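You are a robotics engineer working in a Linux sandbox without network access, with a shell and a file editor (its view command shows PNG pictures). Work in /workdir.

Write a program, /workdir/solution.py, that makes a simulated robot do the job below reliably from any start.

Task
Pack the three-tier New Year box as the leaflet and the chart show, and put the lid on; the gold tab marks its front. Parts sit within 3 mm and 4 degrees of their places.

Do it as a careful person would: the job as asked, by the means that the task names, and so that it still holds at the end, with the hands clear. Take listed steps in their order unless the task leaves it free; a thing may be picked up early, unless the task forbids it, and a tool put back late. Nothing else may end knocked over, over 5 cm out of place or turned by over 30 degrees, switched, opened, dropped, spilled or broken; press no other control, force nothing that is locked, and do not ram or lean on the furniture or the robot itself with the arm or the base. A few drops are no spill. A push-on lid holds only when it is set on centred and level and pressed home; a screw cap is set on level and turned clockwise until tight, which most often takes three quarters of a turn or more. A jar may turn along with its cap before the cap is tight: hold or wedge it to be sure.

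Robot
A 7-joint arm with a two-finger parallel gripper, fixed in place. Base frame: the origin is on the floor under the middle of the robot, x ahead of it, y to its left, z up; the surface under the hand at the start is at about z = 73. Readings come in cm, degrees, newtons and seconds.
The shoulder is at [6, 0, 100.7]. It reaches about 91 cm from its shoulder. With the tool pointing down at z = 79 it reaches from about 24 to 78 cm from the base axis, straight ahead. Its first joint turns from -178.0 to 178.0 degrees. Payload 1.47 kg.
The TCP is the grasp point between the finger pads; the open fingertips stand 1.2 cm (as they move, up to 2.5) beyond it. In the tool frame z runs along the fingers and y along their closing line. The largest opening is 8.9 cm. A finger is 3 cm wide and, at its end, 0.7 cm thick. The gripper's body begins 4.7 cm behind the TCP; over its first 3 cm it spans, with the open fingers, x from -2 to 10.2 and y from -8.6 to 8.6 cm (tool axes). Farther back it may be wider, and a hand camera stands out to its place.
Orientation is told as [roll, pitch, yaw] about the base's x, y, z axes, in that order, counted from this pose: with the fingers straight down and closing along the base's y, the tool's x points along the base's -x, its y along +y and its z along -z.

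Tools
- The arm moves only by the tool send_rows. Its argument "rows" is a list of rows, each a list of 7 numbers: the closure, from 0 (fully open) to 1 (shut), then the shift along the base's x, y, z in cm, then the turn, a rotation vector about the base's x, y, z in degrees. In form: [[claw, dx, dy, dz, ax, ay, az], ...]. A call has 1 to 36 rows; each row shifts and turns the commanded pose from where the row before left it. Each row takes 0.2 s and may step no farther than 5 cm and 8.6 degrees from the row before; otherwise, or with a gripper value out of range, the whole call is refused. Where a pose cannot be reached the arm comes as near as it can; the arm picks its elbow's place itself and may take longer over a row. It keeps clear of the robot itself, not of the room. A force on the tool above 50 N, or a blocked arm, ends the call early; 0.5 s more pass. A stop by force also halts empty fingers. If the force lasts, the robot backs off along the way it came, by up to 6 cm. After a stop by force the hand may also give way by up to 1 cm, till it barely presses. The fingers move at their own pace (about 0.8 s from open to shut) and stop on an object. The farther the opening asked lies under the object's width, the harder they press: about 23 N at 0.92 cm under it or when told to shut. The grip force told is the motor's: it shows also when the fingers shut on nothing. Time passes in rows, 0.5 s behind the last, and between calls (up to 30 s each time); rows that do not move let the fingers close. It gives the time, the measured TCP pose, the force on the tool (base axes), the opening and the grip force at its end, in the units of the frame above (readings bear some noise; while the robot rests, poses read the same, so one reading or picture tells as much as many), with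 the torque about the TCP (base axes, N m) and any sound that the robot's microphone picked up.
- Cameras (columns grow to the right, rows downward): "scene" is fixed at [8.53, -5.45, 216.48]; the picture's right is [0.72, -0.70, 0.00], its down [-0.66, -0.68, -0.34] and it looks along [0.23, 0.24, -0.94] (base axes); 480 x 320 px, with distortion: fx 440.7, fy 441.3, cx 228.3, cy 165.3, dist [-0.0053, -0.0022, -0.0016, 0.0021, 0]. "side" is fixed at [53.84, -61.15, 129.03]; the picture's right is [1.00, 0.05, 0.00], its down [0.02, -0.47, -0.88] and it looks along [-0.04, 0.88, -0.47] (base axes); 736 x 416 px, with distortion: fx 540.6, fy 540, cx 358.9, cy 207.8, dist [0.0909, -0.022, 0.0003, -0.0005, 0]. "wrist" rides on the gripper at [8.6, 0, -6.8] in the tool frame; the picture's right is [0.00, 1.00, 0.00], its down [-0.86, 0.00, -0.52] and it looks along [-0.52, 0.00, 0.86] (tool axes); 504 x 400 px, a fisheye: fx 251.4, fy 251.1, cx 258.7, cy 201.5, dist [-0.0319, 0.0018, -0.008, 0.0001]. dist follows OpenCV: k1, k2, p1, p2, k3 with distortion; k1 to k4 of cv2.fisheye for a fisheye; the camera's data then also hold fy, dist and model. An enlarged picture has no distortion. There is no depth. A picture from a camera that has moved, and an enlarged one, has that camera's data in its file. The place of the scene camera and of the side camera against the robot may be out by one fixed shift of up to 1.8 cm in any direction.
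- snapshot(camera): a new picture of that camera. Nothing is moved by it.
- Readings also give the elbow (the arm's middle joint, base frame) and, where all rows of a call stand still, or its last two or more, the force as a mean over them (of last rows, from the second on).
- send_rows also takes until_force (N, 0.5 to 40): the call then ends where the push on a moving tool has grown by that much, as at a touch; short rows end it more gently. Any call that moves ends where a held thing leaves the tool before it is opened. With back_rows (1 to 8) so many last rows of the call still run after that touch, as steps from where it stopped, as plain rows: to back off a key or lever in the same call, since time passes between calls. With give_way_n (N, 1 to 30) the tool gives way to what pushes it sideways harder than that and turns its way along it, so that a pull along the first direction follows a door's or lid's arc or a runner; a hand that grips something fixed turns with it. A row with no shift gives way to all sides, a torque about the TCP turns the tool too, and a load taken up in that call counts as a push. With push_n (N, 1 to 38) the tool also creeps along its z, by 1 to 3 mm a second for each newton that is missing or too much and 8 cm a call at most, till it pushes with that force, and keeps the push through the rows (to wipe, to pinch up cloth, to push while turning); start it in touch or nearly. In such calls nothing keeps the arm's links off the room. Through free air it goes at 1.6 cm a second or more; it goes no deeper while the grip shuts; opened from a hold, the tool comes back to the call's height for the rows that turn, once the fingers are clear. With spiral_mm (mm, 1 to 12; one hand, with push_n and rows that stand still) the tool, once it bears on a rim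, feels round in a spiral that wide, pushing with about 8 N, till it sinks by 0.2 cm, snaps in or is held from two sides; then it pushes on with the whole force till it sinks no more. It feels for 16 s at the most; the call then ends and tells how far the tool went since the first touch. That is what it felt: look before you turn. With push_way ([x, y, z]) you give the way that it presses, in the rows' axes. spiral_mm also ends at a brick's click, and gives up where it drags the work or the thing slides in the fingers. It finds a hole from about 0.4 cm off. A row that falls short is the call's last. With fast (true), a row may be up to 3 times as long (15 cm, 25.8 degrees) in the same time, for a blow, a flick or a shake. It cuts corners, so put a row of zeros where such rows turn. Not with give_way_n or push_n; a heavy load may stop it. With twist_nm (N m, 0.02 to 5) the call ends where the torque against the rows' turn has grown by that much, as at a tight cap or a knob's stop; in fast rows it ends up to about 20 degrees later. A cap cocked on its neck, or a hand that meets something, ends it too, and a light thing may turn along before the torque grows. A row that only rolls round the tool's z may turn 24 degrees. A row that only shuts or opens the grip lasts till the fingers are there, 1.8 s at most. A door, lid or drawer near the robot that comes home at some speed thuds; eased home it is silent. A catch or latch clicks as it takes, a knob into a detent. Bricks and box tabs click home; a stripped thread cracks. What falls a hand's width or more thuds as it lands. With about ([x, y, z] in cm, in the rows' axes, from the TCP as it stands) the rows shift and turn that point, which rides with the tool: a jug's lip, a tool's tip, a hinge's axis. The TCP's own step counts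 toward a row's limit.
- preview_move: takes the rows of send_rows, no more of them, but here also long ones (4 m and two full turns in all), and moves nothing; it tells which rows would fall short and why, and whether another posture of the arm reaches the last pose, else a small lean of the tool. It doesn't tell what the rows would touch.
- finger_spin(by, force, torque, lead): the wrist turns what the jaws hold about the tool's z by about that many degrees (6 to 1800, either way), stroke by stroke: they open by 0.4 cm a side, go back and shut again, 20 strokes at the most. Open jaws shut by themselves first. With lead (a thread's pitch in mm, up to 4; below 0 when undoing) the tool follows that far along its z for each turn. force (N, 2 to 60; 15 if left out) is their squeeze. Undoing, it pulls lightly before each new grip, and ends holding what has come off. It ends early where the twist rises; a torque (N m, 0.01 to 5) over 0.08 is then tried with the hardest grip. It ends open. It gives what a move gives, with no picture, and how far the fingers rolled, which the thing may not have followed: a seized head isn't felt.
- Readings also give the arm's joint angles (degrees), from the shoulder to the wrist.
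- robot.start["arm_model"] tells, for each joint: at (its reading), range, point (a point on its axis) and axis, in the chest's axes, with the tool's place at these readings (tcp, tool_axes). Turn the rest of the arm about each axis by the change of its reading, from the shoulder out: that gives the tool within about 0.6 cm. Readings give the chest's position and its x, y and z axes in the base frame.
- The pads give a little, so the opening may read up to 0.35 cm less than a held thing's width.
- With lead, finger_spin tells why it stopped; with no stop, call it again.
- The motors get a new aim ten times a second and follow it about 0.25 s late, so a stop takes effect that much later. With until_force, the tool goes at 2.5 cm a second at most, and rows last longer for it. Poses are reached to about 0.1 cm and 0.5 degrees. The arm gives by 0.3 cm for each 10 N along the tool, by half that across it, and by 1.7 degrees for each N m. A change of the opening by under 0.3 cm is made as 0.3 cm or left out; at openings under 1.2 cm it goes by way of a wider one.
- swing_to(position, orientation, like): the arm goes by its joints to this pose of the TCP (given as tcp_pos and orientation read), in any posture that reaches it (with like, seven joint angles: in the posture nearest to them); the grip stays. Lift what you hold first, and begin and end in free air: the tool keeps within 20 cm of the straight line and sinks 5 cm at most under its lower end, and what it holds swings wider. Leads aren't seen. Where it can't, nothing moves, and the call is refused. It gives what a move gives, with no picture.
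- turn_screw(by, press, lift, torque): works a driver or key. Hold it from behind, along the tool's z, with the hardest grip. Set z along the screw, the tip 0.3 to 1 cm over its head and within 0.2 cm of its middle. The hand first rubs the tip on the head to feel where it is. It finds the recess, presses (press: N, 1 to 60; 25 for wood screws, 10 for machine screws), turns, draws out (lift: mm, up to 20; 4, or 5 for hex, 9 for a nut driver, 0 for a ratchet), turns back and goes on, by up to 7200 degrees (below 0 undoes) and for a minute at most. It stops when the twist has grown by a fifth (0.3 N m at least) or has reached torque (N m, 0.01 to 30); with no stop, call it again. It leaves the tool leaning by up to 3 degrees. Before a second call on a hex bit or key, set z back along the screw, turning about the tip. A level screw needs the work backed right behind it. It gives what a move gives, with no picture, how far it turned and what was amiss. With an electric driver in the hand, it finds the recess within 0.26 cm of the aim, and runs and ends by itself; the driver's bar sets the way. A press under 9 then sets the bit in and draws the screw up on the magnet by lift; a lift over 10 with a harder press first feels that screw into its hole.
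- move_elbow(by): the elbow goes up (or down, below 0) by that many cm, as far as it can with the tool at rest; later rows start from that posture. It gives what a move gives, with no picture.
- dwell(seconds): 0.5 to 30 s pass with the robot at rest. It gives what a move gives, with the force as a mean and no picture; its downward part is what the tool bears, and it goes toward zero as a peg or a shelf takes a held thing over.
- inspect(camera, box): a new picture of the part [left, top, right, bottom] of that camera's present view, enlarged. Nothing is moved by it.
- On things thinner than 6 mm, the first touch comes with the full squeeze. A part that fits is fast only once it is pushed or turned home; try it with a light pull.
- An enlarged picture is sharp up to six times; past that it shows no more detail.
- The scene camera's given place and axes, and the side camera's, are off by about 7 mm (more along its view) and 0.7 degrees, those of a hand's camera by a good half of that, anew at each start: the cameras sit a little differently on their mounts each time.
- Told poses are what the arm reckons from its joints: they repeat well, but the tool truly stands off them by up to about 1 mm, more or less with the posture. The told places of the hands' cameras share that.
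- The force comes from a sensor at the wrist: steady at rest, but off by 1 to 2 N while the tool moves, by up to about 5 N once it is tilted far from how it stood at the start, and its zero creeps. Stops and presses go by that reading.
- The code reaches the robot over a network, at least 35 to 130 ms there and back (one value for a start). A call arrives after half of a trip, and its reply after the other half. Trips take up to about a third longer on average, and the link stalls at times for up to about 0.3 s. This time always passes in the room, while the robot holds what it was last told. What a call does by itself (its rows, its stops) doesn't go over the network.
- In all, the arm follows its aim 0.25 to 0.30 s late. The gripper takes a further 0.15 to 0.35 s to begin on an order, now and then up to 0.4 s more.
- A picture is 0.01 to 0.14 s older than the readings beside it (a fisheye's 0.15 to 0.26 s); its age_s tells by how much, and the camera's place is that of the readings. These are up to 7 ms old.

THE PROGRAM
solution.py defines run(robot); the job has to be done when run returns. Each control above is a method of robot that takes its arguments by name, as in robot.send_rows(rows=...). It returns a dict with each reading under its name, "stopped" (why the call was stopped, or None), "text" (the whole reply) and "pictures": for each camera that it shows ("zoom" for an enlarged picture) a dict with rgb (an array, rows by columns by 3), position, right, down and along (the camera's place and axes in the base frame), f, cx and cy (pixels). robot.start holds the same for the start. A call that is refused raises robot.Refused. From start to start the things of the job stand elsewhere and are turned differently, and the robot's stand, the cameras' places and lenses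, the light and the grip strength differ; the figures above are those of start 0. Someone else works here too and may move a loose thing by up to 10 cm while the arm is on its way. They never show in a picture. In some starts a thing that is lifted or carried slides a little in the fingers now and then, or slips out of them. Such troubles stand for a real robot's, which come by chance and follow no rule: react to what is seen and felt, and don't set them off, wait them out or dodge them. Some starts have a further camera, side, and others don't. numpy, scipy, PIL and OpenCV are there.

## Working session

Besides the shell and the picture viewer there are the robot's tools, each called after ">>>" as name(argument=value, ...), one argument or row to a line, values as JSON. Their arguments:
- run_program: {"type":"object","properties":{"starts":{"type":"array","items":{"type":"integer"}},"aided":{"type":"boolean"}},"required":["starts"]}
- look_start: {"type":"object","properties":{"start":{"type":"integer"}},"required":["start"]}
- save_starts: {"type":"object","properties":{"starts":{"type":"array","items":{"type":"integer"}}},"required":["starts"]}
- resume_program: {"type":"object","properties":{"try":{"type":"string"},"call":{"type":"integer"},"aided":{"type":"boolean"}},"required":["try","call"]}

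Start 0 reads:
time: 0.0
tcp_pos: [29.08, 30.48, 98.04]
orientation: [-0.1, 0.0, 0.1]
contact_force: [0.0, 0.0, 0.0]
moment: [0.0, 0.0, 0.0]
finger_gap: 8.88
grasp_force: 0.1
joint angles: [52.8, -17.2, 0.0, 132.3, 0.0, 65.0, -127.2]
elbow: [3.79, -2.89, 130.21]
chest position: [0.01, 0.01, 100.7]
chest axes: [[1.0, 0.0004, 0.0], [-0.0004, 1.0, 0.0], [0.0, 0.0, 1.0]]
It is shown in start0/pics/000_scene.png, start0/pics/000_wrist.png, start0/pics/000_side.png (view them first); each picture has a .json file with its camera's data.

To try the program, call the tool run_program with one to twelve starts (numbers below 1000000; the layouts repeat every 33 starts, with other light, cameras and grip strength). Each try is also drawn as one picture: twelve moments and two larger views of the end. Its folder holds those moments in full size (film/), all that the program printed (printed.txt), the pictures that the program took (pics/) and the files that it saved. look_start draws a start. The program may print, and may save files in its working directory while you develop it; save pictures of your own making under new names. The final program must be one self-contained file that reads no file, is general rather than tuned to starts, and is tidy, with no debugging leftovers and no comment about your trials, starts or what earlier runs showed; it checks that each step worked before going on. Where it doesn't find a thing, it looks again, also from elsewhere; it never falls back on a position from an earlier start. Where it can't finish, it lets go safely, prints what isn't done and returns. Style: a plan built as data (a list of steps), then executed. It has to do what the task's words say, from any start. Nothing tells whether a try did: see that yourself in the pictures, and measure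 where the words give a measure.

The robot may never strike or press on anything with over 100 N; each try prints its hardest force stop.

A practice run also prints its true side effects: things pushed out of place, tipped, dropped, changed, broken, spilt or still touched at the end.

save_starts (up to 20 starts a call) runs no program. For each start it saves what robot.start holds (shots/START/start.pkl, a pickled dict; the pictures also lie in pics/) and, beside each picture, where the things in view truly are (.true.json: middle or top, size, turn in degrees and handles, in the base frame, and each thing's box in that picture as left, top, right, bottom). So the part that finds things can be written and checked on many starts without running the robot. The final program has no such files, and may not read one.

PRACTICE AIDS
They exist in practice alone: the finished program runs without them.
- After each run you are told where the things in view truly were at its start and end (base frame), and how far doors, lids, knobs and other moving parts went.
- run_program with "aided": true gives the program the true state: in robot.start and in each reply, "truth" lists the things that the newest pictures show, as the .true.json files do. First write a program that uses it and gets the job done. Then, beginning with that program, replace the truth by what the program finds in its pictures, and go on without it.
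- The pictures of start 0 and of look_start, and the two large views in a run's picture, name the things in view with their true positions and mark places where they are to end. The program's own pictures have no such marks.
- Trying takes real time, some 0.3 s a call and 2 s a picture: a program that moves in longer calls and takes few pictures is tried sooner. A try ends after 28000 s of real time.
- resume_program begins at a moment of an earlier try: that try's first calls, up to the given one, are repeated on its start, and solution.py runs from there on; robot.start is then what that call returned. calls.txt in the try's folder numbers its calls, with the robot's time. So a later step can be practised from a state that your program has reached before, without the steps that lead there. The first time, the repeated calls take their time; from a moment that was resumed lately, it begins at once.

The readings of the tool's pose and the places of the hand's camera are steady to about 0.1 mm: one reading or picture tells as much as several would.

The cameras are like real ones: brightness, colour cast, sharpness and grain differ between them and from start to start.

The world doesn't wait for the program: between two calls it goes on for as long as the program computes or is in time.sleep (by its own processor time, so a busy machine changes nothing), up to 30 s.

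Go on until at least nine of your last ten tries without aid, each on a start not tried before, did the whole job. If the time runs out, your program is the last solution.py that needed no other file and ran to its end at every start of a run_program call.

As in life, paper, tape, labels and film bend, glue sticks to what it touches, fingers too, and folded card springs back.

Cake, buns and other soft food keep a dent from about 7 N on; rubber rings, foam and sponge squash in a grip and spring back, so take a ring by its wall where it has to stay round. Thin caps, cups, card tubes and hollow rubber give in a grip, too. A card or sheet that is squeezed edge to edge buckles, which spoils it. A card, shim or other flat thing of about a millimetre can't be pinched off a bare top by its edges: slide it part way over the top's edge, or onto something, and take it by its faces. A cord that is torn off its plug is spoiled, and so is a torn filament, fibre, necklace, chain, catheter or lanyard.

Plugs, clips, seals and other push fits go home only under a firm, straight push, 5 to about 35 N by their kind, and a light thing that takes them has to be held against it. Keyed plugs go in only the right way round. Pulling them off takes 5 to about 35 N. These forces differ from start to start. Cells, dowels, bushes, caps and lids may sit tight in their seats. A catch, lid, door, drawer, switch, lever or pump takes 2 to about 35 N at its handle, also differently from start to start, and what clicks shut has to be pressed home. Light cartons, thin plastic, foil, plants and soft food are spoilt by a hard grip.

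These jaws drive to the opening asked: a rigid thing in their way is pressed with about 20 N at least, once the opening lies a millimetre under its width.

```bash
cd /workdir; ls -laR . | head -50; cat start0/pics/*.json; nproc; free -g; python3 -V
```

```text
.:
total 16
drwxr-xr-x  4 agent agent 4096 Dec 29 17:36 .
drwxr-xr-x 22 root  root  4096 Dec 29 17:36 ..
drwxr-xr-x  2 agent agent 4096 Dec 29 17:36 pics
drwxr-xr-x  3 agent agent 4096 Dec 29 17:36 start0

./pics:
total 8
drwxr-xr-x 2 agent agent 4096 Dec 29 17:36 .
drwxr-xr-x 4 agent agent 4096 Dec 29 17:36 ..

./start0:
total 12
drwxr-xr-x 3 agent agent 4096 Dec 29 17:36 .
drwxr-xr-x 4 agent agent 4096 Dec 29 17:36 ..
drwxr-xr-x 2 agent agent 4096 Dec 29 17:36 pics

./start0/pics:
total 1084
drwxr-xr-x 2 agent agent   4096 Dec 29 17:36 .
drwxr-xr-x 3 agent agent   4096 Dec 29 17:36 ..
-rw-r--r-- 1 agent agent    274 Jan  1  1970 000_scene.json
-rw-r--r-- 1 agent agent 273916 Jan  1  1970 000_scene.png
-rw-r--r-- 1 agent agent    273 Jan  1  1970 000_side.json
-rw-r--r-- 1 agent agent 498051 Jan  1  1970 000_side.png
-rw-r--r-- 1 agent agent    269 Jan  1  1970 000_wrist.json
-rw-r--r-- 1 agent agent 315022 Jan  1  1970 000_wrist.png
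{"position": [8.53, -5.45, 216.48], "right": [0.7171, -0.697, 0.0], "down": [-0.6567, -0.6756, -0.3353], "along": [0.2337, 0.2404, -0.9421], "f": 440.7, "cx": 228.3, "cy": 165.3, "fy": 441.3, "dist": [-0.0053, -0.0022, -0.0016, 0.0021, 0], "model": "radial", "age_s": 0.067}{"position": [53.84, -61.15, 129.03], "right": [0.999, 0.0451, 0.0], "down": [0.0214, -0.4743, -0.8801], "along": [-0.0397, 0.8792, -0.4748], "f": 540.6, "cx": 358.9, "cy": 207.8, "fy": 540.0, "dist": [0.0909, -0.022, 0.0003, -0.0005, 0], "model": "radial", "age_s": 0.086}{"position": [20.39, 30.38, 104.8], "right": [-0.0028, 1.0, -0.0008], "down": [0.8558, 0.0029, 0.5172], "along": [0.5172, 0.0007, -0.8559], "f": 251.4, "cx": 258.7, "cy": 201.5, "fy": 251.1, "dist": [-0.0319, 0.0018, -0.008, 0.0001], "model": "fisheye", "age_s": 0.183}2
               total        used        free      shared  buff/cache   available
Mem:               3           0           3           0           0           3
Swap:              0           0           0
Python 3.13.15
```

View /workdir/start0/pics/000_scene.png

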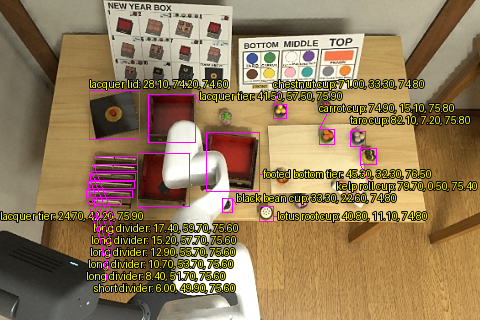

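View /workdir/start0/pics/000_wrist.png

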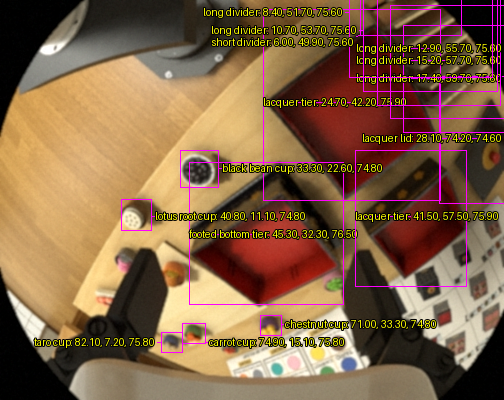

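View /workdir/start0/pics/000_side.png

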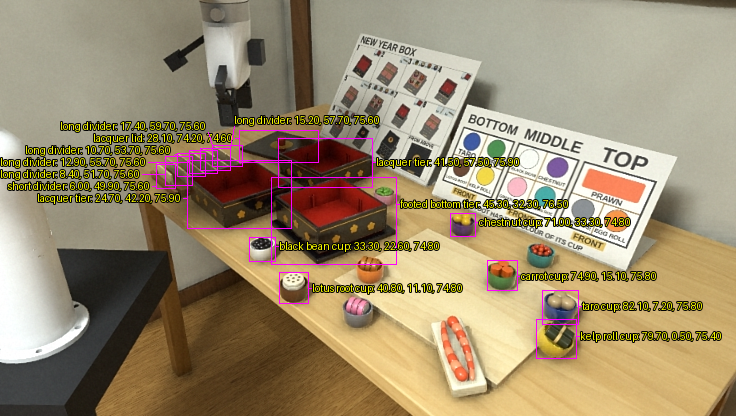

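>>> save_starts(
  starts=[0,1,2,3,4,5,6,7,8,9,10,11,12,13,14,15,16,17,18,19],
)

```text
shots/0: start.pkl, pics/000_scene.true.json, pics/000_wrist.true.json, pics/000_side.true.json
shots/1: start.pkl, pics/000_scene.true.json, pics/000_wrist.true.json, pics/000_side.true.json
shots/2: start.pkl, pics/000_scene.true.json, pics/000_wrist.true.json, pics/000_side.true.json
shots/3: start.pkl, pics/000_scene.true.json, pics/000_wrist.true.json, pics/000_side.true.json
shots/4: start.pkl, pics/000_scene.true.json, pics/000_wrist.true.json, pics/000_side.true.json
shots/5: start.pkl, pics/000_scene.true.json, pics/000_wrist.true.json, pics/000_side.true.json
shots/6: start.pkl, pics/000_scene.true.json, pics/000_wrist.true.json, pics/000_side.true.json
shots/7: start.pkl, pics/000_scene.true.json, pics/000_wrist.true.json, pics/000_side.true.json
shots/8: start.pkl, pics/000_scene.true.json, pics/000_wrist.true.json, pics/000_side.true.json
shots/9: start.pkl, pics/000_scene.true.json, pics/000_wrist.true.json, pics/000_side.true.json
shots/10: start.pkl, pics/000_scene.true.json, pics/000_wrist.true.json, pics/000_side.true.json
shots/11: start.pkl, pics/000_scene.true.json, pics/000_wrist.true.json, pics/000_side.true.json
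shots/12: start.pkl, pics/000_scene.true.json, pics/000_wrist.true.json, pics/000_side.true.json
shots/13: start.pkl, pics/000_scene.true.json, pics/000_wrist.true.json, pics/000_side.true.json
shots/14: start.pkl, pics/000_scene.true.json, pics/000_wrist.true.json, pics/000_side.true.json
shots/15: start.pkl, pics/000_scene.true.json, pics/000_wrist.true.json, pics/000_side.true.json
shots/16: start.pkl, pics/000_scene.true.json, pics/000_wrist.true.json, pics/000_side.true.json
shots/17: start.pkl, pics/000_scene.true.json, pics/000_wrist.true.json, pics/000_side.true.json
shots/18: start.pkl, pics/000_scene.true.json, pics/000_wrist.true.json, pics/000_side.true.json
shots/19: start.pkl, pics/000_scene.true.json, pics/000_wrist.true.json, pics/000_side.true.json
```

>>> look_start(
  start=1,
)

```text
time: 0.0
tcp_pos: [42.92, 31.76, 99.88]
orientation: [0.0, 0.0, 0.0]
contact_force: [0.0, 0.0, 0.0]
moment: [0.0, 0.0, 0.0]
finger_gap: 8.88
grasp_force: 0.2
joint angles: [36.3, 2.2, 4.5, 109.0, -0.2, 68.8, -139.2]
elbow: [10.89, 4.1, 129.79]
chest position: [-0.01, -0.02, 100.7]
chest axes: [[1.0, -0.0002, 0.0], [0.0002, 1.0, 0.0], [0.0, 0.0, 1.0]]
pictures: runs/002_start1/pics/000_scene.png, runs/002_start1/pics/000_wrist.png, runs/002_start1/pics/000_side.png
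```

```bash
cd /workdir; ls shots/0/pics; python3 -c "
import json,pickle
for c in ['scene','side','wrist']:
    d=json.load(open(f'shots/0/pics/000_{c}.true.json'))
    print(c)
    if isinstance(d,dict):
        print(d.keys())
        for k,v in d.items():
            if isinstance(v,list):
                for t in v: print('  ',t)
            else: print(k,v)
    else:
        for t in d: print('  ',t)
s=pickle.load(open('shots/0/start.pkl','rb'))
for k,v in s.items():
    if k!='pictures': print(k,':',v)
for k,v in s['pictures'].items(): print(k,{a:(b if a!='rgb' else b.shape) for a,b in v.items()})
"; pip list 2>/dev/null
```

```text
000_scene.json
000_scene.png
000_scene.true.json
000_side.json
000_side.png
000_side.true.json
000_wrist.json
000_wrist.png
000_wrist.true.json
scene
dict_keys(['time_s', 'things'])
time_s 0.0
   {'name': 'footed bottom tier', 'centre': [45.3, 32.3, 76.5], 'size': [17.6, 18.4, 7.0], 'yaw': 129.0, 'tilt': 0, 'foot_top_z': [73.0, 80.0], 'box': [206, 132, 259, 191]}
   {'name': 'lacquer tier', 'centre': [24.7, 42.2, 75.9], 'size': [15.6, 15.6, 5.8], 'yaw': -49.0, 'tilt': 0, 'foot_top_z': [73.0, 78.8], 'box': [137, 153, 189, 206]}
   {'name': 'lacquer tier', 'centre': [41.5, 57.5, 75.9], 'size': [15.6, 15.6, 5.8], 'yaw': -44.0, 'tilt': 0, 'foot_top_z': [73.0, 78.8], 'box': [148, 94, 195, 142]}
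   {'name': 'lacquer lid', 'centre': [28.1, 74.2, 74.6], 'size': [15.6, 15.6, 3.2], 'yaw': -29.0, 'tilt': 0, 'foot_top_z': [73.0, 76.2], 'box': [89, 90, 139, 139]}
   {'name': 'long divider', 'centre': [17.4, 59.7, 75.6], 'size': [14.4, 0.4, 3.6], 'yaw': -49.0, 'tilt': 0, 'foot_top_z': [73.8, 77.4], 'box': [93, 156, 137, 164]}
   {'name': 'long divider', 'centre': [15.2, 57.7, 75.6], 'size': [14.4, 0.4, 3.6], 'yaw': -49.0, 'tilt': 0, 'foot_top_z': [73.8, 77.4], 'box': [91, 164, 137, 171]}
   {'name': 'long divider', 'centre': [12.9, 55.7, 75.6], 'size': [14.4, 0.4, 3.6], 'yaw': -49.0, 'tilt': 0, 'foot_top_z': [73.8, 77.4], 'box': [90, 173, 135, 180]}
   {'name': 'long divider', 'centre': [10.7, 53.7, 75.6], 'size': [14.4, 0.4, 3.6], 'yaw': -49.0, 'tilt': 180, 'foot_top_z': [73.8, 77.4], 'box': [88, 181, 134, 188]}
   {'name': 'long divider', 'centre': [8.4, 51.7, 75.6], 'size': [14.4, 0.4, 3.6], 'yaw': -49.0, 'tilt': 180, 'foot_top_z': [73.8, 77.4], 'box': [86, 190, 132, 197]}
   {'name': 'short divider', 'centre': [6.0, 49.9, 75.6], 'size': [8.0, 0.4, 3.6], 'yaw': -49.0, 'tilt': 180, 'foot_top_z': [73.8, 77.4], 'box': [94, 199, 121, 205]}
   {'name': 'taro cup', 'centre': [82.1, 7.2, 75.8], 'size': [4.6, 4.6, 3.7], 'yaw': -40.0, 'tilt': 0, 'foot_top_z': [74.0, 77.7], 'box': [350, 131, 365, 146]}
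   {'name': 'carrot cup', 'centre': [74.9, 15.1, 75.8], 'size': [4.6, 4.6, 3.7], 'yaw': -50.0, 'tilt': 0, 'foot_top_z': [74.0, 77.7], 'box': [319, 129, 334, 144]}
   {'name': 'lotus root cup', 'centre': [40.8, 11.1, 74.8], 'size': [4.6, 4.6, 3.7], 'yaw': 72.0, 'tilt': 0, 'foot_top_z': [73.0, 76.7], 'box': [259, 206, 273, 221]}
   {'name': 'kelp roll cup', 'centre': [79.7, 0.5, 75.4], 'size': [4.6, 4.6, 3.7], 'yaw': 147.0, 'tilt': 21, 'foot_top_z': [72.7, 78.1], 'box': [360, 148, 376, 164]}
   {'name': 'black bean cup', 'centre': [33.3, 22.6, 74.8], 'size': [4.6, 4.6, 3.7], 'yaw': -164.0, 'tilt': 0, 'foot_top_z': [73.0, 76.7], 'box': [222, 198, 232, 212]}
   {'name': 'chestnut cup', 'centre': [71.0, 33.3, 74.8], 'size': [4.6, 4.6, 3.7], 'yaw': 170.0, 'tilt': 0, 'foot_top_z': [73.0, 76.7], 'box': [273, 104, 286, 118]}
side
dict_keys(['time_s', 'things'])
time_s 0.0
   {'name': 'footed bottom tier', 'centre': [45.3, 32.3, 76.5], 'size': [17.6, 18.4, 7.0], 'yaw': 129.0, 'tilt': 0, 'foot_top_z': [73.0, 80.0], 'box': [271, 177, 396, 264]}
   {'name': 'lacquer tier', 'centre': [24.7, 42.2, 75.9], 'size': [15.6, 15.6, 5.8], 'yaw': -49.0, 'tilt': 0, 'foot_top_z': [73.0, 78.8], 'box': [187, 160, 291, 228]}
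   {'name': 'lacquer tier', 'centre': [41.5, 57.5, 75.9], 'size': [15.6, 15.6, 5.8], 'yaw': -44.0, 'tilt': 0, 'foot_top_z': [73.0, 78.8], 'box': [278, 138, 372, 187]}
   {'name': 'lacquer lid', 'centre': [28.1, 74.2, 74.6], 'size': [15.6, 15.6, 3.2], 'yaw': -29.0, 'tilt': 0, 'foot_top_z': [73.0, 76.2], 'box': [239, 130, 318, 162]}
   {'name': 'long divider', 'centre': [17.4, 59.7, 75.6], 'size': [14.4, 0.4, 3.6], 'yaw': -49.0, 'tilt': 0, 'foot_top_z': [73.8, 77.4], 'box': [212, 145, 242, 166]}
   {'name': 'long divider', 'centre': [15.2, 57.7, 75.6], 'size': [14.4, 0.4, 3.6], 'yaw': -49.0, 'tilt': 0, 'foot_top_z': [73.8, 77.4], 'box': [200, 148, 230, 170]}
   {'name': 'long divider', 'centre': [12.9, 55.7, 75.6], 'size': [14.4, 0.4, 3.6], 'yaw': -49.0, 'tilt': 0, 'foot_top_z': [73.8, 77.4], 'box': [189, 150, 217, 173]}
   {'name': 'long divider', 'centre': [10.7, 53.7, 75.6], 'size': [14.4, 0.4, 3.6], 'yaw': -49.0, 'tilt': 180, 'foot_top_z': [73.8, 77.4], 'box': [177, 153, 205, 176]}
   {'name': 'long divider', 'centre': [8.4, 51.7, 75.6], 'size': [14.4, 0.4, 3.6], 'yaw': -49.0, 'tilt': 180, 'foot_top_z': [73.8, 77.4], 'box': [165, 156, 192, 185]}
   {'name': 'short divider', 'centre': [6.0, 49.9, 75.6], 'size': [8.0, 0.4, 3.6], 'yaw': -49.0, 'tilt': 180, 'foot_top_z': [73.8, 77.4], 'box': [156, 164, 175, 188]}
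   {'name': 'taro cup', 'centre': [82.1, 7.2, 75.8], 'size': [4.6, 4.6, 3.7], 'yaw': -40.0, 'tilt': 0, 'foot_top_z': [74.0, 77.7], 'box': [542, 290, 578, 324]}
   {'name': 'carrot cup', 'centre': [74.9, 15.1, 75.8], 'size': [4.6, 4.6, 3.7], 'yaw': -50.0, 'tilt': 0, 'foot_top_z': [74.0, 77.7], 'box': [487, 260, 517, 290]}
   {'name': 'lotus root cup', 'centre': [40.8, 11.1, 74.8], 'size': [4.6, 4.6, 3.7], 'yaw': 72.0, 'tilt': 0, 'foot_top_z': [73.0, 76.7], 'box': [279, 272, 308, 303]}
   {'name': 'kelp roll cup', 'centre': [79.7, 0.5, 75.4], 'size': [4.6, 4.6, 3.7], 'yaw': 147.0, 'tilt': 21, 'foot_top_z': [72.7, 78.1], 'box': [536, 319, 576, 358]}
   {'name': 'black bean cup', 'centre': [33.3, 22.6, 74.8], 'size': [4.6, 4.6, 3.7], 'yaw': -164.0, 'tilt': 0, 'foot_top_z': [73.0, 76.7], 'box': [249, 237, 275, 261]}
   {'name': 'chestnut cup', 'centre': [71.0, 33.3, 74.8], 'size': [4.6, 4.6, 3.7], 'yaw': 170.0, 'tilt': 0, 'foot_top_z': [73.0, 76.7], 'box': [450, 213, 475, 236]}
wrist
dict_keys(['time_s', 'things'])
time_s 0.0
   {'name': 'footed bottom tier', 'centre': [45.3, 32.3, 76.5], 'size': [17.6, 18.4, 7.0], 'yaw': 129.0, 'tilt': 0, 'foot_top_z': [73.0, 80.0], 'box': [189, 162, 343, 304]}
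   {'name': 'lacquer tier', 'centre': [24.7, 42.2, 75.9], 'size': [15.6, 15.6, 5.8], 'yaw': -49.0, 'tilt': 0, 'foot_top_z': [73.0, 78.8], 'box': [263, 9, 440, 200]}
   {'name': 'lacquer tier', 'centre': [41.5, 57.5, 75.9], 'size': [15.6, 15.6, 5.8], 'yaw': -44.0, 'tilt': 0, 'foot_top_z': [73.0, 78.8], 'box': [355, 150, 466, 286]}
   {'name': 'lacquer lid', 'centre': [28.1, 74.2, 74.6], 'size': [15.6, 15.6, 3.2], 'yaw': -29.0, 'tilt': 0, 'foot_top_z': [73.0, 76.2], 'box': [439, 76, 519, 203]}
   {'name': 'long divider', 'centre': [17.4, 59.7, 75.6], 'size': [14.4, 0.4, 3.6], 'yaw': -49.0, 'tilt': 0, 'foot_top_z': [73.8, 77.4], 'box': [403, 25, 506, 132]}
   {'name': 'long divider', 'centre': [15.2, 57.7, 75.6], 'size': [14.4, 0.4, 3.6], 'yaw': -49.0, 'tilt': 0, 'foot_top_z': [73.8, 77.4], 'box': [390, 5, 504, 118]}
   {'name': 'long divider', 'centre': [12.9, 55.7, 75.6], 'size': [14.4, 0.4, 3.6], 'yaw': -49.0, 'tilt': 0, 'foot_top_z': [73.8, 77.4], 'box': [377, -14, 500, 105]}
   {'name': 'long divider', 'centre': [10.7, 53.7, 75.6], 'size': [14.4, 0.4, 3.6], 'yaw': -49.0, 'tilt': 180, 'foot_top_z': [73.8, 77.4], 'box': [363, -31, 497, 91]}
   {'name': 'long divider', 'centre': [8.4, 51.7, 75.6], 'size': [14.4, 0.4, 3.6], 'yaw': -49.0, 'tilt': 180, 'foot_top_z': [73.8, 77.4], 'box': [349, -47, 492, 77]}
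   {'name': 'short divider', 'centre': [6.0, 49.9, 75.6], 'size': [8.0, 0.4, 3.6], 'yaw': -49.0, 'tilt': 180, 'foot_top_z': [73.8, 77.4], 'box': [360, -46, 461, 35]}
   {'name': 'taro cup', 'centre': [82.1, 7.2, 75.8], 'size': [4.6, 4.6, 3.7], 'yaw': -40.0, 'tilt': 0, 'foot_top_z': [74.0, 77.7], 'box': [161, 332, 182, 352]}
   {'name': 'carrot cup', 'centre': [74.9, 15.1, 75.8], 'size': [4.6, 4.6, 3.7], 'yaw': -50.0, 'tilt': 0, 'foot_top_z': [74.0, 77.7], 'box': [182, 323, 205, 343]}
   {'name': 'lotus root cup', 'centre': [40.8, 11.1, 74.8], 'size': [4.6, 4.6, 3.7], 'yaw': 72.0, 'tilt': 0, 'foot_top_z': [73.0, 76.7], 'box': [121, 199, 151, 230]}
   {'name': 'kelp roll cup', 'centre': [79.7, 0.5, 75.4], 'size': [4.6, 4.6, 3.7], 'yaw': 147.0, 'tilt': 21, 'foot_top_z': [72.7, 78.1]}
   {'name': 'black bean cup', 'centre': [33.3, 22.6, 74.8], 'size': [4.6, 4.6, 3.7], 'yaw': -164.0, 'tilt': 0, 'foot_top_z': [73.0, 76.7], 'box': [180, 150, 218, 187]}
   {'name': 'chestnut cup', 'centre': [71.0, 33.3, 74.8], 'size': [4.6, 4.6, 3.7], 'yaw': 170.0, 'tilt': 0, 'foot_top_z': [73.0, 76.7], 'box': [260, 315, 281, 335]}
stopped : None
text : time: 0.0
tcp_pos: [29.08, 30.48, 98.04]
orientation: [-0.1, 0.0, 0.1]
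contact_force: [0.0, 0.0, 0.0]
moment: [0.0, 0.0, 0.0]
finger_gap: 8.88
grasp_force: 0.1
joint angles: [52.8, -17.2, 0.0, 132.3, 0.0, 65.0, -127.2]
elbow: [3.79, -2.89, 130.21]
chest position: [0.01, 0.01, 100.7]
chest axes: [[1.0, 0.0004, 0.0], [-0.0004, 1.0, 0.0], [0.0, 0.0, 1.0]]
time : 0.0
tcp_pos : [29.08, 30.48, 98.04]
orientation : [-0.1, 0.0, 0.1]
contact_force : [0.0, 0.0, 0.0]
moment : [0.0, 0.0, 0.0]
finger_gap : 8.88
grasp_force : 0.1
joint angles : [52.8, -17.2, 0.0, 132.3, 0.0, 65.0, -127.2]
elbow : [3.79, -2.89, 130.21]
chest position : [0.01, 0.01, 100.7]
chest axes : [[1.0, 0.0004, 0.0], [-0.0004, 1.0, 0.0], [0.0, 0.0, 1.0]]
arm_model : {'at': [52.84, -17.19, 0.01, 132.25, -0.02, 65.02, -127.23], 'range': [[-175.0, 175.0], [-116.0, 118.0], [-175.0, 175.0], [-3.0, 181.0], [-175.0, 175.0], [-95.0, 178.0], [-175.0, 175.0]], 'point': [[6.0, 0.0, 0.0], [6.0, 0.0, 0.0], [0.77, -6.9, 27.99], [3.8, -2.9, 29.54], [24.52, 24.44, 22.05], [24.52, 24.44, 22.05], [29.1, 30.49, 12.34]], 'axis': [[0.0, 0.0, 1.0], [-0.797, 0.604, 0.0], [-0.1785, -0.2356, 0.9553], [-0.7971, 0.6039, 0.0], [0.547, 0.722, -0.4236], [-0.7972, 0.6038, -0.0003], [-0.0006, -0.0014, -1.0]], 'slides': [False, False, False, False, False, False, False], 'tcp': [29.09, 30.46, -2.64], 'tool_axes': [[-1.0, -0.0016, 0.0006], [-0.0016, 1.0, -0.0014], [-0.0006, -0.0014, -1.0]]}
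scene {'position': array([  8.53,  -5.45, 216.48]), 'right': array([ 0.7171, -0.697 ,  0.    ]), 'down': array([-0.6567, -0.6756, -0.3353]), 'along': array([ 0.2337,  0.2404, -0.9421]), 'f': 440.7, 'cx': 228.3, 'cy': 165.3, 'fy': 441.3, 'dist': array([-0.0053, -0.0022, -0.0016,  0.0021,  0.    ]), 'model': 'radial', 'age_s': 0.067, 'rgb': (320, 480, 3)}
wrist {'position': array([ 20.39,  30.38, 104.8 ]), 'right': array([-2.8e-03,  1.0e+00, -8.0e-04]), 'down': array([0.8558, 0.0029, 0.5172]), 'along': array([ 5.172e-01,  7.000e-04, -8.559e-01]), 'f': 251.4, 'cx': 258.7, 'cy': 201.5, 'fy': 251.1, 'dist': array([-0.0319,  0.0018, -0.008 ,  0.0001]), 'model': 'fisheye', 'age_s': 0.183, 'rgb': (400, 504, 3)}
side {'position': array([ 53.84, -61.15, 129.03]), 'right': array([0.999 , 0.0451, 0.    ]), 'down': array([ 0.0214, -0.4743, -0.8801]), 'along': array([-0.0397,  0.8792, -0.4748]), 'f': 540.6, 'cx': 358.9, 'cy': 207.8, 'fy': 540.0, 'dist': array([ 0.0909, -0.022 ,  0.0003, -0.0005,  0.    ]), 'model': 'radial', 'age_s': 0.086, 'rgb': (416, 736, 3)}
```

View /workdir/runs/002_start1/pics/000_scene.png

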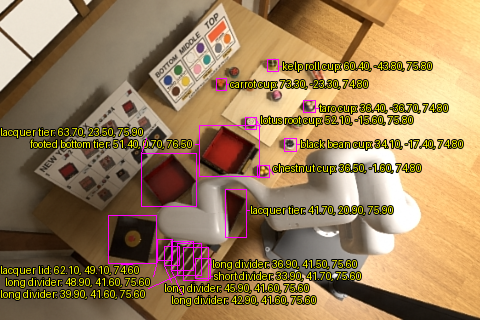

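View /workdir/runs/002_start1/pics/000_side.png

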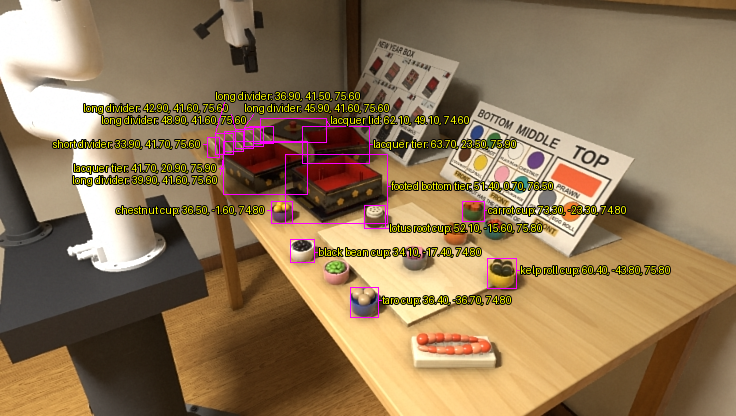

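```bash
cd /workdir; cat > solution.py <<'EOF'
def run(robot):
    for cam, box in [("side",[320,25,490,190]),("side",[430,95,690,275]),("scene",[100,0,240,95]),("scene",[235,30,365,95]),("scene",[80,145,150,215]),("side",[260,170,410,275]),("side",[150,125,330,230])]:
        r = robot.inspect(camera=cam, box=box)
        print(r["text"], {k:(v["rgb"].shape, {a:b for a,b in v.items() if a!='rgb'}) for k,v in r["pictures"].items()})
    print([m for m in dir(robot)])
EOF
python3 -c "
import numpy, scipy, cv2, PIL; print(numpy.__version__, scipy.__version__, cv2.__version__, PIL.__version__)
import matplotlib"
```

```text
2.3.5 1.16.1 4.12.0 12.3.0Traceback (most recent call last):
  File "<string>", line 3, in <module>
    import matplotlib
ModuleNotFoundError: No module named 'matplotlib'
```

>>> run_program(
  starts=[0],
)

```text
start 0: the program ran to its end; ended at 0 s after 7 calls; force stops 0; side effects: none; picture: runs/003_start0/film.png
truly, at the start (base frame, cm): footed bottom tier middle [45.3, 32.3, 76.5], turned 129.0 degrees; lacquer tier middle [24.7, 42.2, 75.9], turned -49.0 degrees; lacquer tier middle [41.5, 57.5, 75.9], turned -44.0 degrees; lacquer lid middle [28.1, 74.2, 74.6], turned -29.0 degrees; long divider middle [17.4, 59.7, 75.6], turned -49.0 degrees; long divider middle [15.2, 57.7, 75.6], turned -49.0 degrees; long divider middle [12.9, 55.7, 75.6], turned -49.0 degrees; long divider middle [10.7, 53.7, 75.6], turned -49.0 degrees; long divider middle [8.4, 51.7, 75.6], turned -49.0 degrees; short divider middle [6.0, 49.9, 75.6], turned -49.0 degrees; taro cup middle [82.1, 7.2, 75.8], turned -40.0 degrees; carrot cup middle [74.9, 15.1, 75.8], turned -50.0 degrees; lotus root cup middle [40.8, 11.1, 74.8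], turned 72.0 degrees; kelp roll cup middle [79.7, 0.5, 75.4], turned 147.0 degrees; black bean cup middle [33.3, 22.6, 74.8], turned -164.0 degrees; chestnut cup middle [71.0, 33.3, 74.8], turned 170.0 degrees
truly, at the end (base frame, cm): footed bottom tier middle [45.3, 32.3, 76.5], turned 129.0 degrees; lacquer tier middle [24.7, 42.2, 75.9], turned -49.0 degrees; lacquer tier middle [41.5, 57.5, 75.9], turned -44.0 degrees; lacquer lid middle [28.1, 74.2, 74.6], turned -29.0 degrees; long divider middle [17.4, 59.7, 75.6], turned -49.0 degrees; long divider middle [15.2, 57.7, 75.6], turned -49.0 degrees; long divider middle [12.9, 55.7, 75.6], turned -49.0 degrees; long divider middle [10.7, 53.7, 75.6], turned -49.0 degrees; long divider middle [8.4, 51.7, 75.6], turned -49.0 degrees; short divider middle [6.0, 49.9, 75.6], turned -49.0 degrees; taro cup middle [82.1, 7.2, 75.8], turned -40.0 degrees; carrot cup middle [74.9, 15.1, 75.8], turned -50.0 degrees; lotus root cup middle [40.8, 11.1, 74.8], turned 72.0 degrees; kelp roll cup middle [79.7, 0.5, 75.4], turned 147.0 degrees; black bean cup middle [33.3, 22.6, 74.8], turned -164.0 degrees; chestnut cup middle [71.0, 33.3, 74.8], turned 170.0 degrees
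 -61.15, 129.03]), 'right': array([0.999 , 0.0451, 0.    ]), 'down': array([ 0.0214, -0.4743, -0.8801]), 'along': array([-0.0397,  0.8792, -0.4748]), 'f': 1376.2, 'cx': 251.3, 'cy': 461.1, 'age_s': 0.079})}
2.32 times; it has an f, cx and cy of its own {'zoom': ((416, 736, 3), {'position': array([ 53.84, -61.15, 129.03]), 'right': array([0.999 , 0.0451, 0.    ]), 'down': array([ 0.0214, -0.4743, -0.8801]), 'along': array([-0.0397,  0.8792, -0.4748]), 'f': 1253.3, 'cx': -87.3, 'cy': 260.3, 'age_s': 0.096})}
3.37 times; it has an f, cx and cy of its own {'zoom': ((320, 480, 3), {'position': array([  8.53,  -5.45, 216.48]), 'right': array([ 0.7171, -0.697 ,  0.    ]), 'down': array([-0.6567, -0.6756, -0.3353]), 'along': array([ 0.2337,  0.2404, -0.9421]), 'f': 1484.6, 'cx': 436.9, 'cy': 556.2, 'age_s': 0.08})}
3.70 times; it has an f, cx and cy of its own {'zoom': ((320, 480, 3), {'position': array([  8.53,  -5.45, 216.48]), 'right': array([ 0.7171, -0.697 ,  0.    ]), 'down': array([-0.6567, -0.6756, -0.3353]), 'along': array([ 0.2337,  0.2404, -0.9421]), 'f': 1629.0, 'cx': -24.4, 'cy': 538.9, 'age_s': 0.097})}
4.56 times; it has an f, cx and cy of its own {'zoom': ((320, 480, 3), {'position': array([  8.53,  -5.45, 216.48]), 'right': array([ 0.7171, -0.697 ,  0.    ]), 'down': array([-0.6567, -0.6756, -0.3353]), 'along': array([ 0.2337,  0.2404, -0.9421]), 'f': 2010.4, 'cx': 758.1, 'cy': 92.5, 'age_s': 0.08})}
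3.96 times; it has an f, cx and cy of its own {'zoom': ((416, 736, 3), {'position': array([ 53.84, -61.15, 129.03]), 'right': array([0.999 , 0.0451, 0.    ]), 'down': array([ 0.0214, -0.4743, -0.8801]), 'along': array([-0.0397,  0.8792, -0.4748]), 'f': 2141.2, 'cx': 462.0, 'cy': 149.7, 'age_s': 0.082})}
3.96 times; it has an f, cx and cy of its own {'zoom': ((416, 736, 3), {'position': array([ 53.84, -61.15, 129.03]), 'right': array([0.999 , 0.0451, 0.    ]), 'down': array([ 0.0214, -0.4743, -0.8801]), 'along': array([-0.0397,  0.8792, -0.4748]), 'f': 2142.8, 'cx': 833.4, 'cy': 327.8, 'age_s': 0.075})}
['Refused', '__class__', '__delattr__', '__dict__', '__dir__', '__doc__', '__eq__', '__firstlineno__', '__format__', '__ge__', '__getattr__', '__getattribute__', '__getstate__', '__gt__', '__hash__', '__init__', '__init_subclass__', '__le__', '__lt__', '__module__', '__ne__', '__new__', '__reduce__', '__reduce_ex__', '__repr__', '__setattr__', '__sizeof__', '__static_attributes__', '__str__', '__subclasshook__', '__weakref__', '_answer', '_n', 'start']
```

```bash
cd /workdir; ls -R runs/003_start0; cat runs/003_start0/calls.txt
```

```text
runs/003_start0:
calls.txt
film
film.png
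pics
printed.txt
solution.py

runs/003_start0/film:
00_0s.png
01_0s.png
02_0s.png
03_0s.png
04_0s.png
05_0s.png
06_0s.png
07_0s.png
08_0s.png
09_0s.png
10_0s.png
11_0s.png

runs/003_start0/pics:
000_scene.json
000_scene.png
000_side.json
000_side.png
000_wrist.json
000_wrist.png
001_zoom.json
001_zoom.png
002_zoom.json
002_zoom.png
003_zoom.json
003_zoom.png
004_zoom.json
004_zoom.png
005_zoom.json
005_zoom.png
006_zoom.json
006_zoom.png
007_zoom.json
007_zoom.png
1 0.1 s inspect
2 0.1 s inspect
3 0.2 s inspect
4 0.2 s inspect
5 0.3 s inspect
6 0.3 s inspect
7 0.4 s inspect
```

View /workdir/runs/003_start0/pics/001_zoom.png

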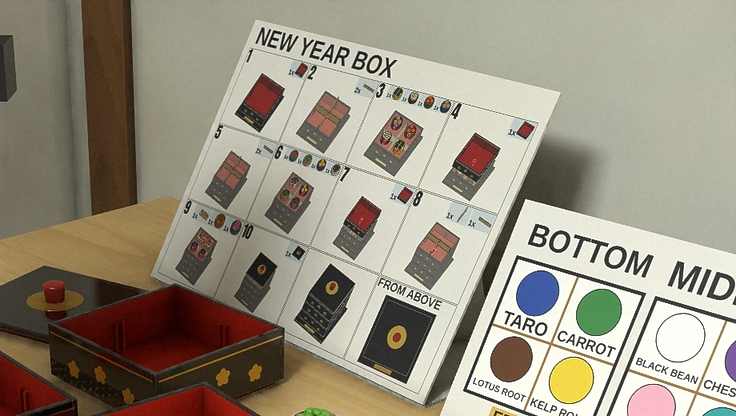

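View /workdir/runs/003_start0/pics/002_zoom.png

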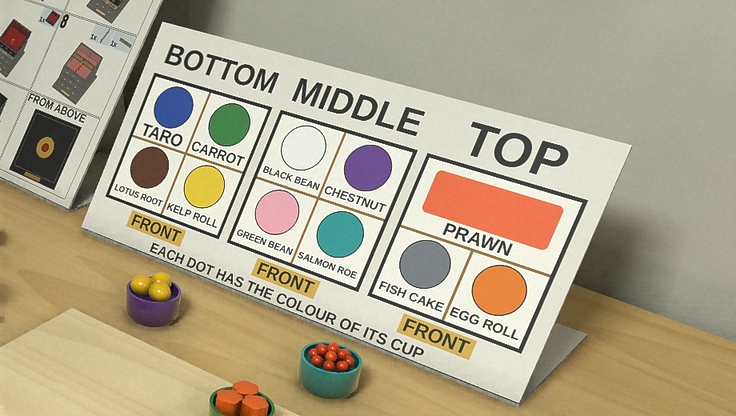

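View /workdir/runs/003_start0/pics/003_zoom.png

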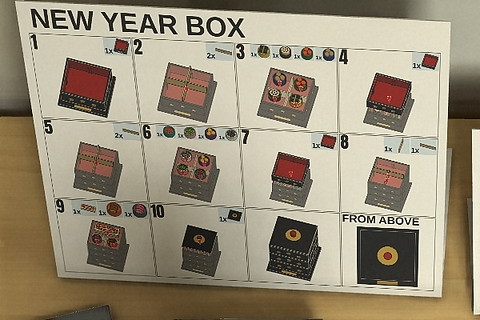

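View /workdir/runs/003_start0/pics/005_zoom.png

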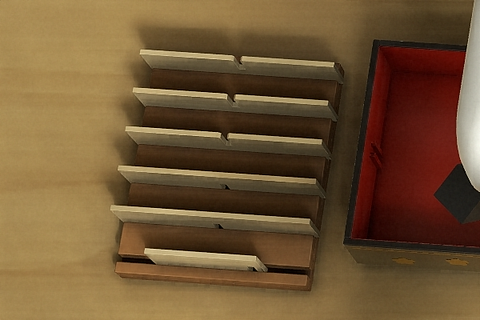

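View /workdir/runs/003_start0/pics/006_zoom.png

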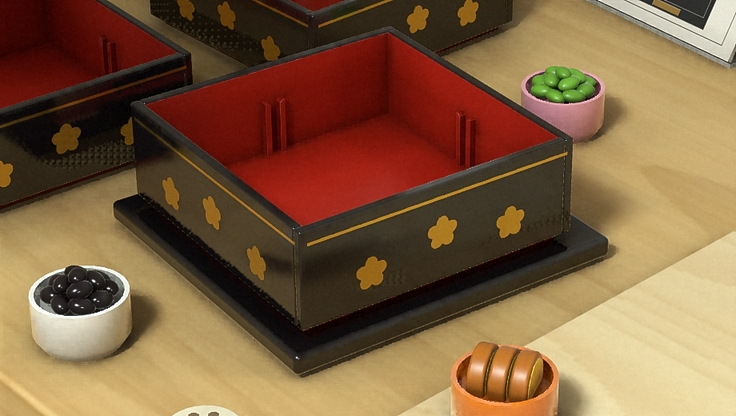

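View /workdir/runs/003_start0/pics/007_zoom.png

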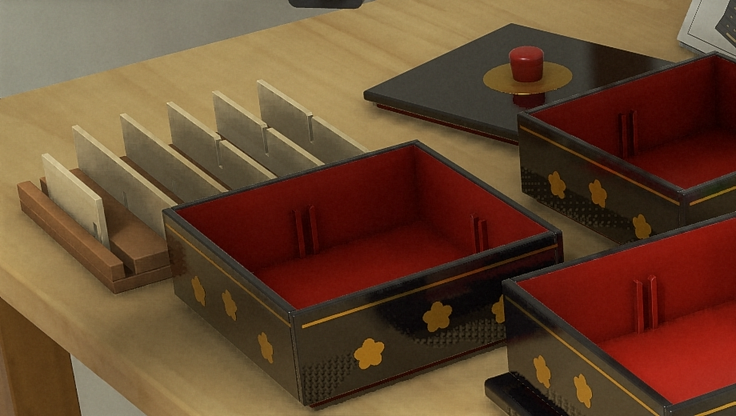

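View /workdir/runs/003_start0/film.png

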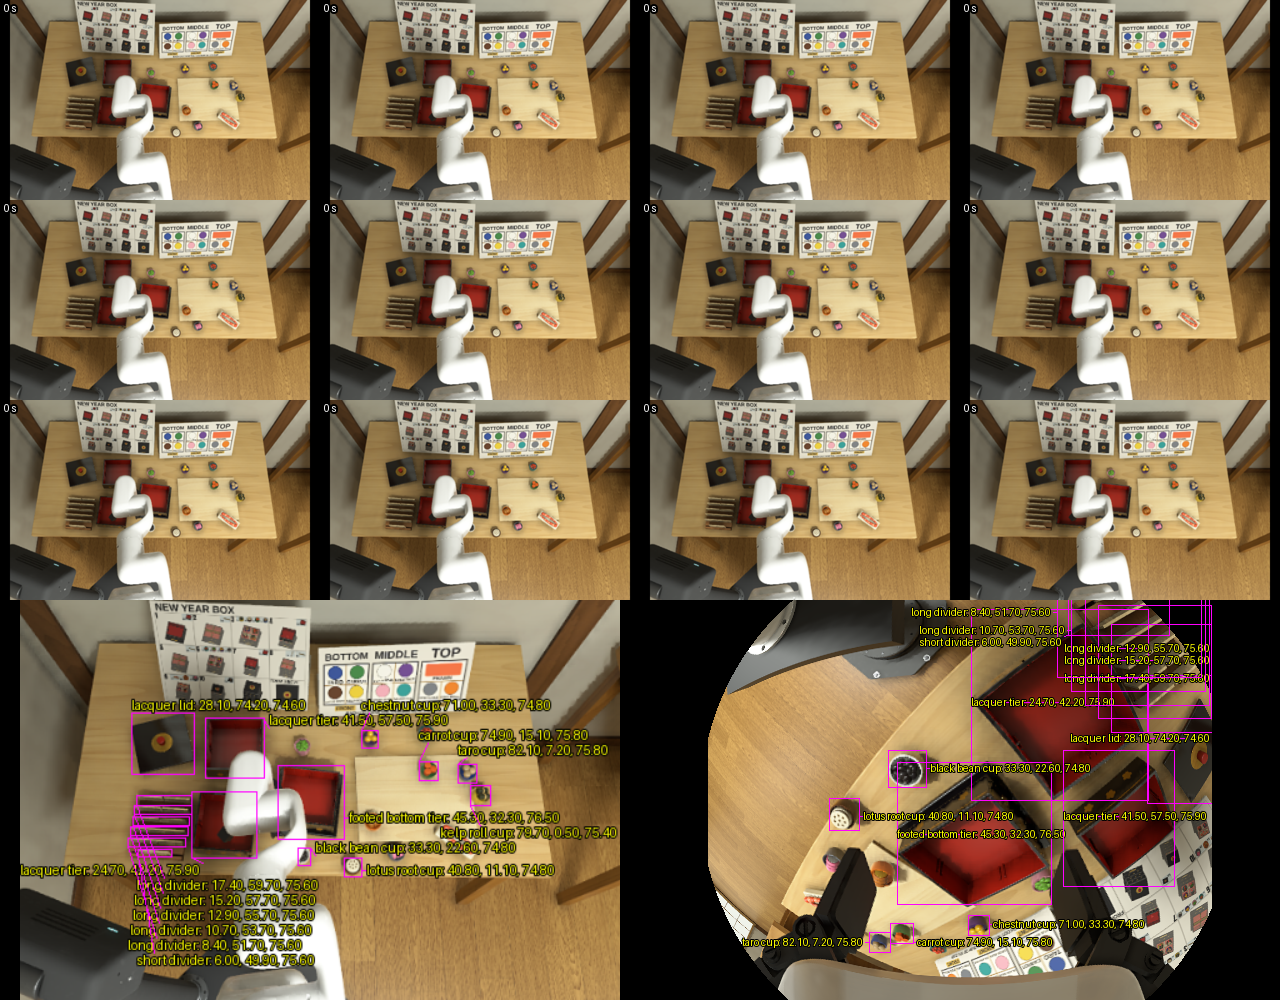

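>>> save_starts(
  starts=[20,21,22],
)

```text
shots/20: start.pkl, pics/000_scene.true.json, pics/000_wrist.true.json, pics/000_side.true.json
shots/21: start.pkl, pics/000_scene.true.json, pics/000_wrist.true.json, pics/000_side.true.json
shots/22: start.pkl, pics/000_scene.true.json, pics/000_wrist.true.json, pics/000_side.true.json
```

```bash
cd /workdir; mkdir -p dev view; cat > dev/mont.py <<'EOF'
import sys, cv2, numpy as np
def montage(files, out, cols=3, w=None, labels=None):
    ims=[cv2.imread(f) if isinstance(f,str) else f for f in files]
    if w is None: w=ims[0].shape[1]
    ims=[cv2.resize(i,(w,int(i.shape[0]*w/i.shape[1])),interpolation=cv2.INTER_AREA if w<i.shape[1] else cv2.INTER_CUBIC) for i in ims]
    h=max(i.shape[0] for i in ims)
    rows=(len(ims)+cols-1)//cols
    M=np.zeros((rows*h,cols*w,3),np.uint8)
    for k,i in enumerate(ims):
        if labels: cv2.putText(i,str(labels[k]),(4,16),0,0.55,(0,255,0),2)
        M[(k//cols)*h:(k//cols)*h+i.shape[0],(k%cols)*w:(k%cols+1)*w]=i
    cv2.imwrite(out,M)
if __name__=="__main__":
    montage(sys.argv[4:],sys.argv[1],int(sys.argv[2]),int(sys.argv[3]),[f.split('/')[-1][:3] for f in sys.argv[4:]])
EOF
python3 -c "
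import sys; sys.path.insert(0,'dev')
from mont import *
montage([f'shots/{i}/pics/000_scene.png' for i in range(0,12)],'view/a.png',3,None,list(range(12)))
montage([f'shots/{i}/pics/000_side.png' for i in range(0,12)],'view/b.png',3,600,list(range(12)))
"
```

```text
(no output)
```

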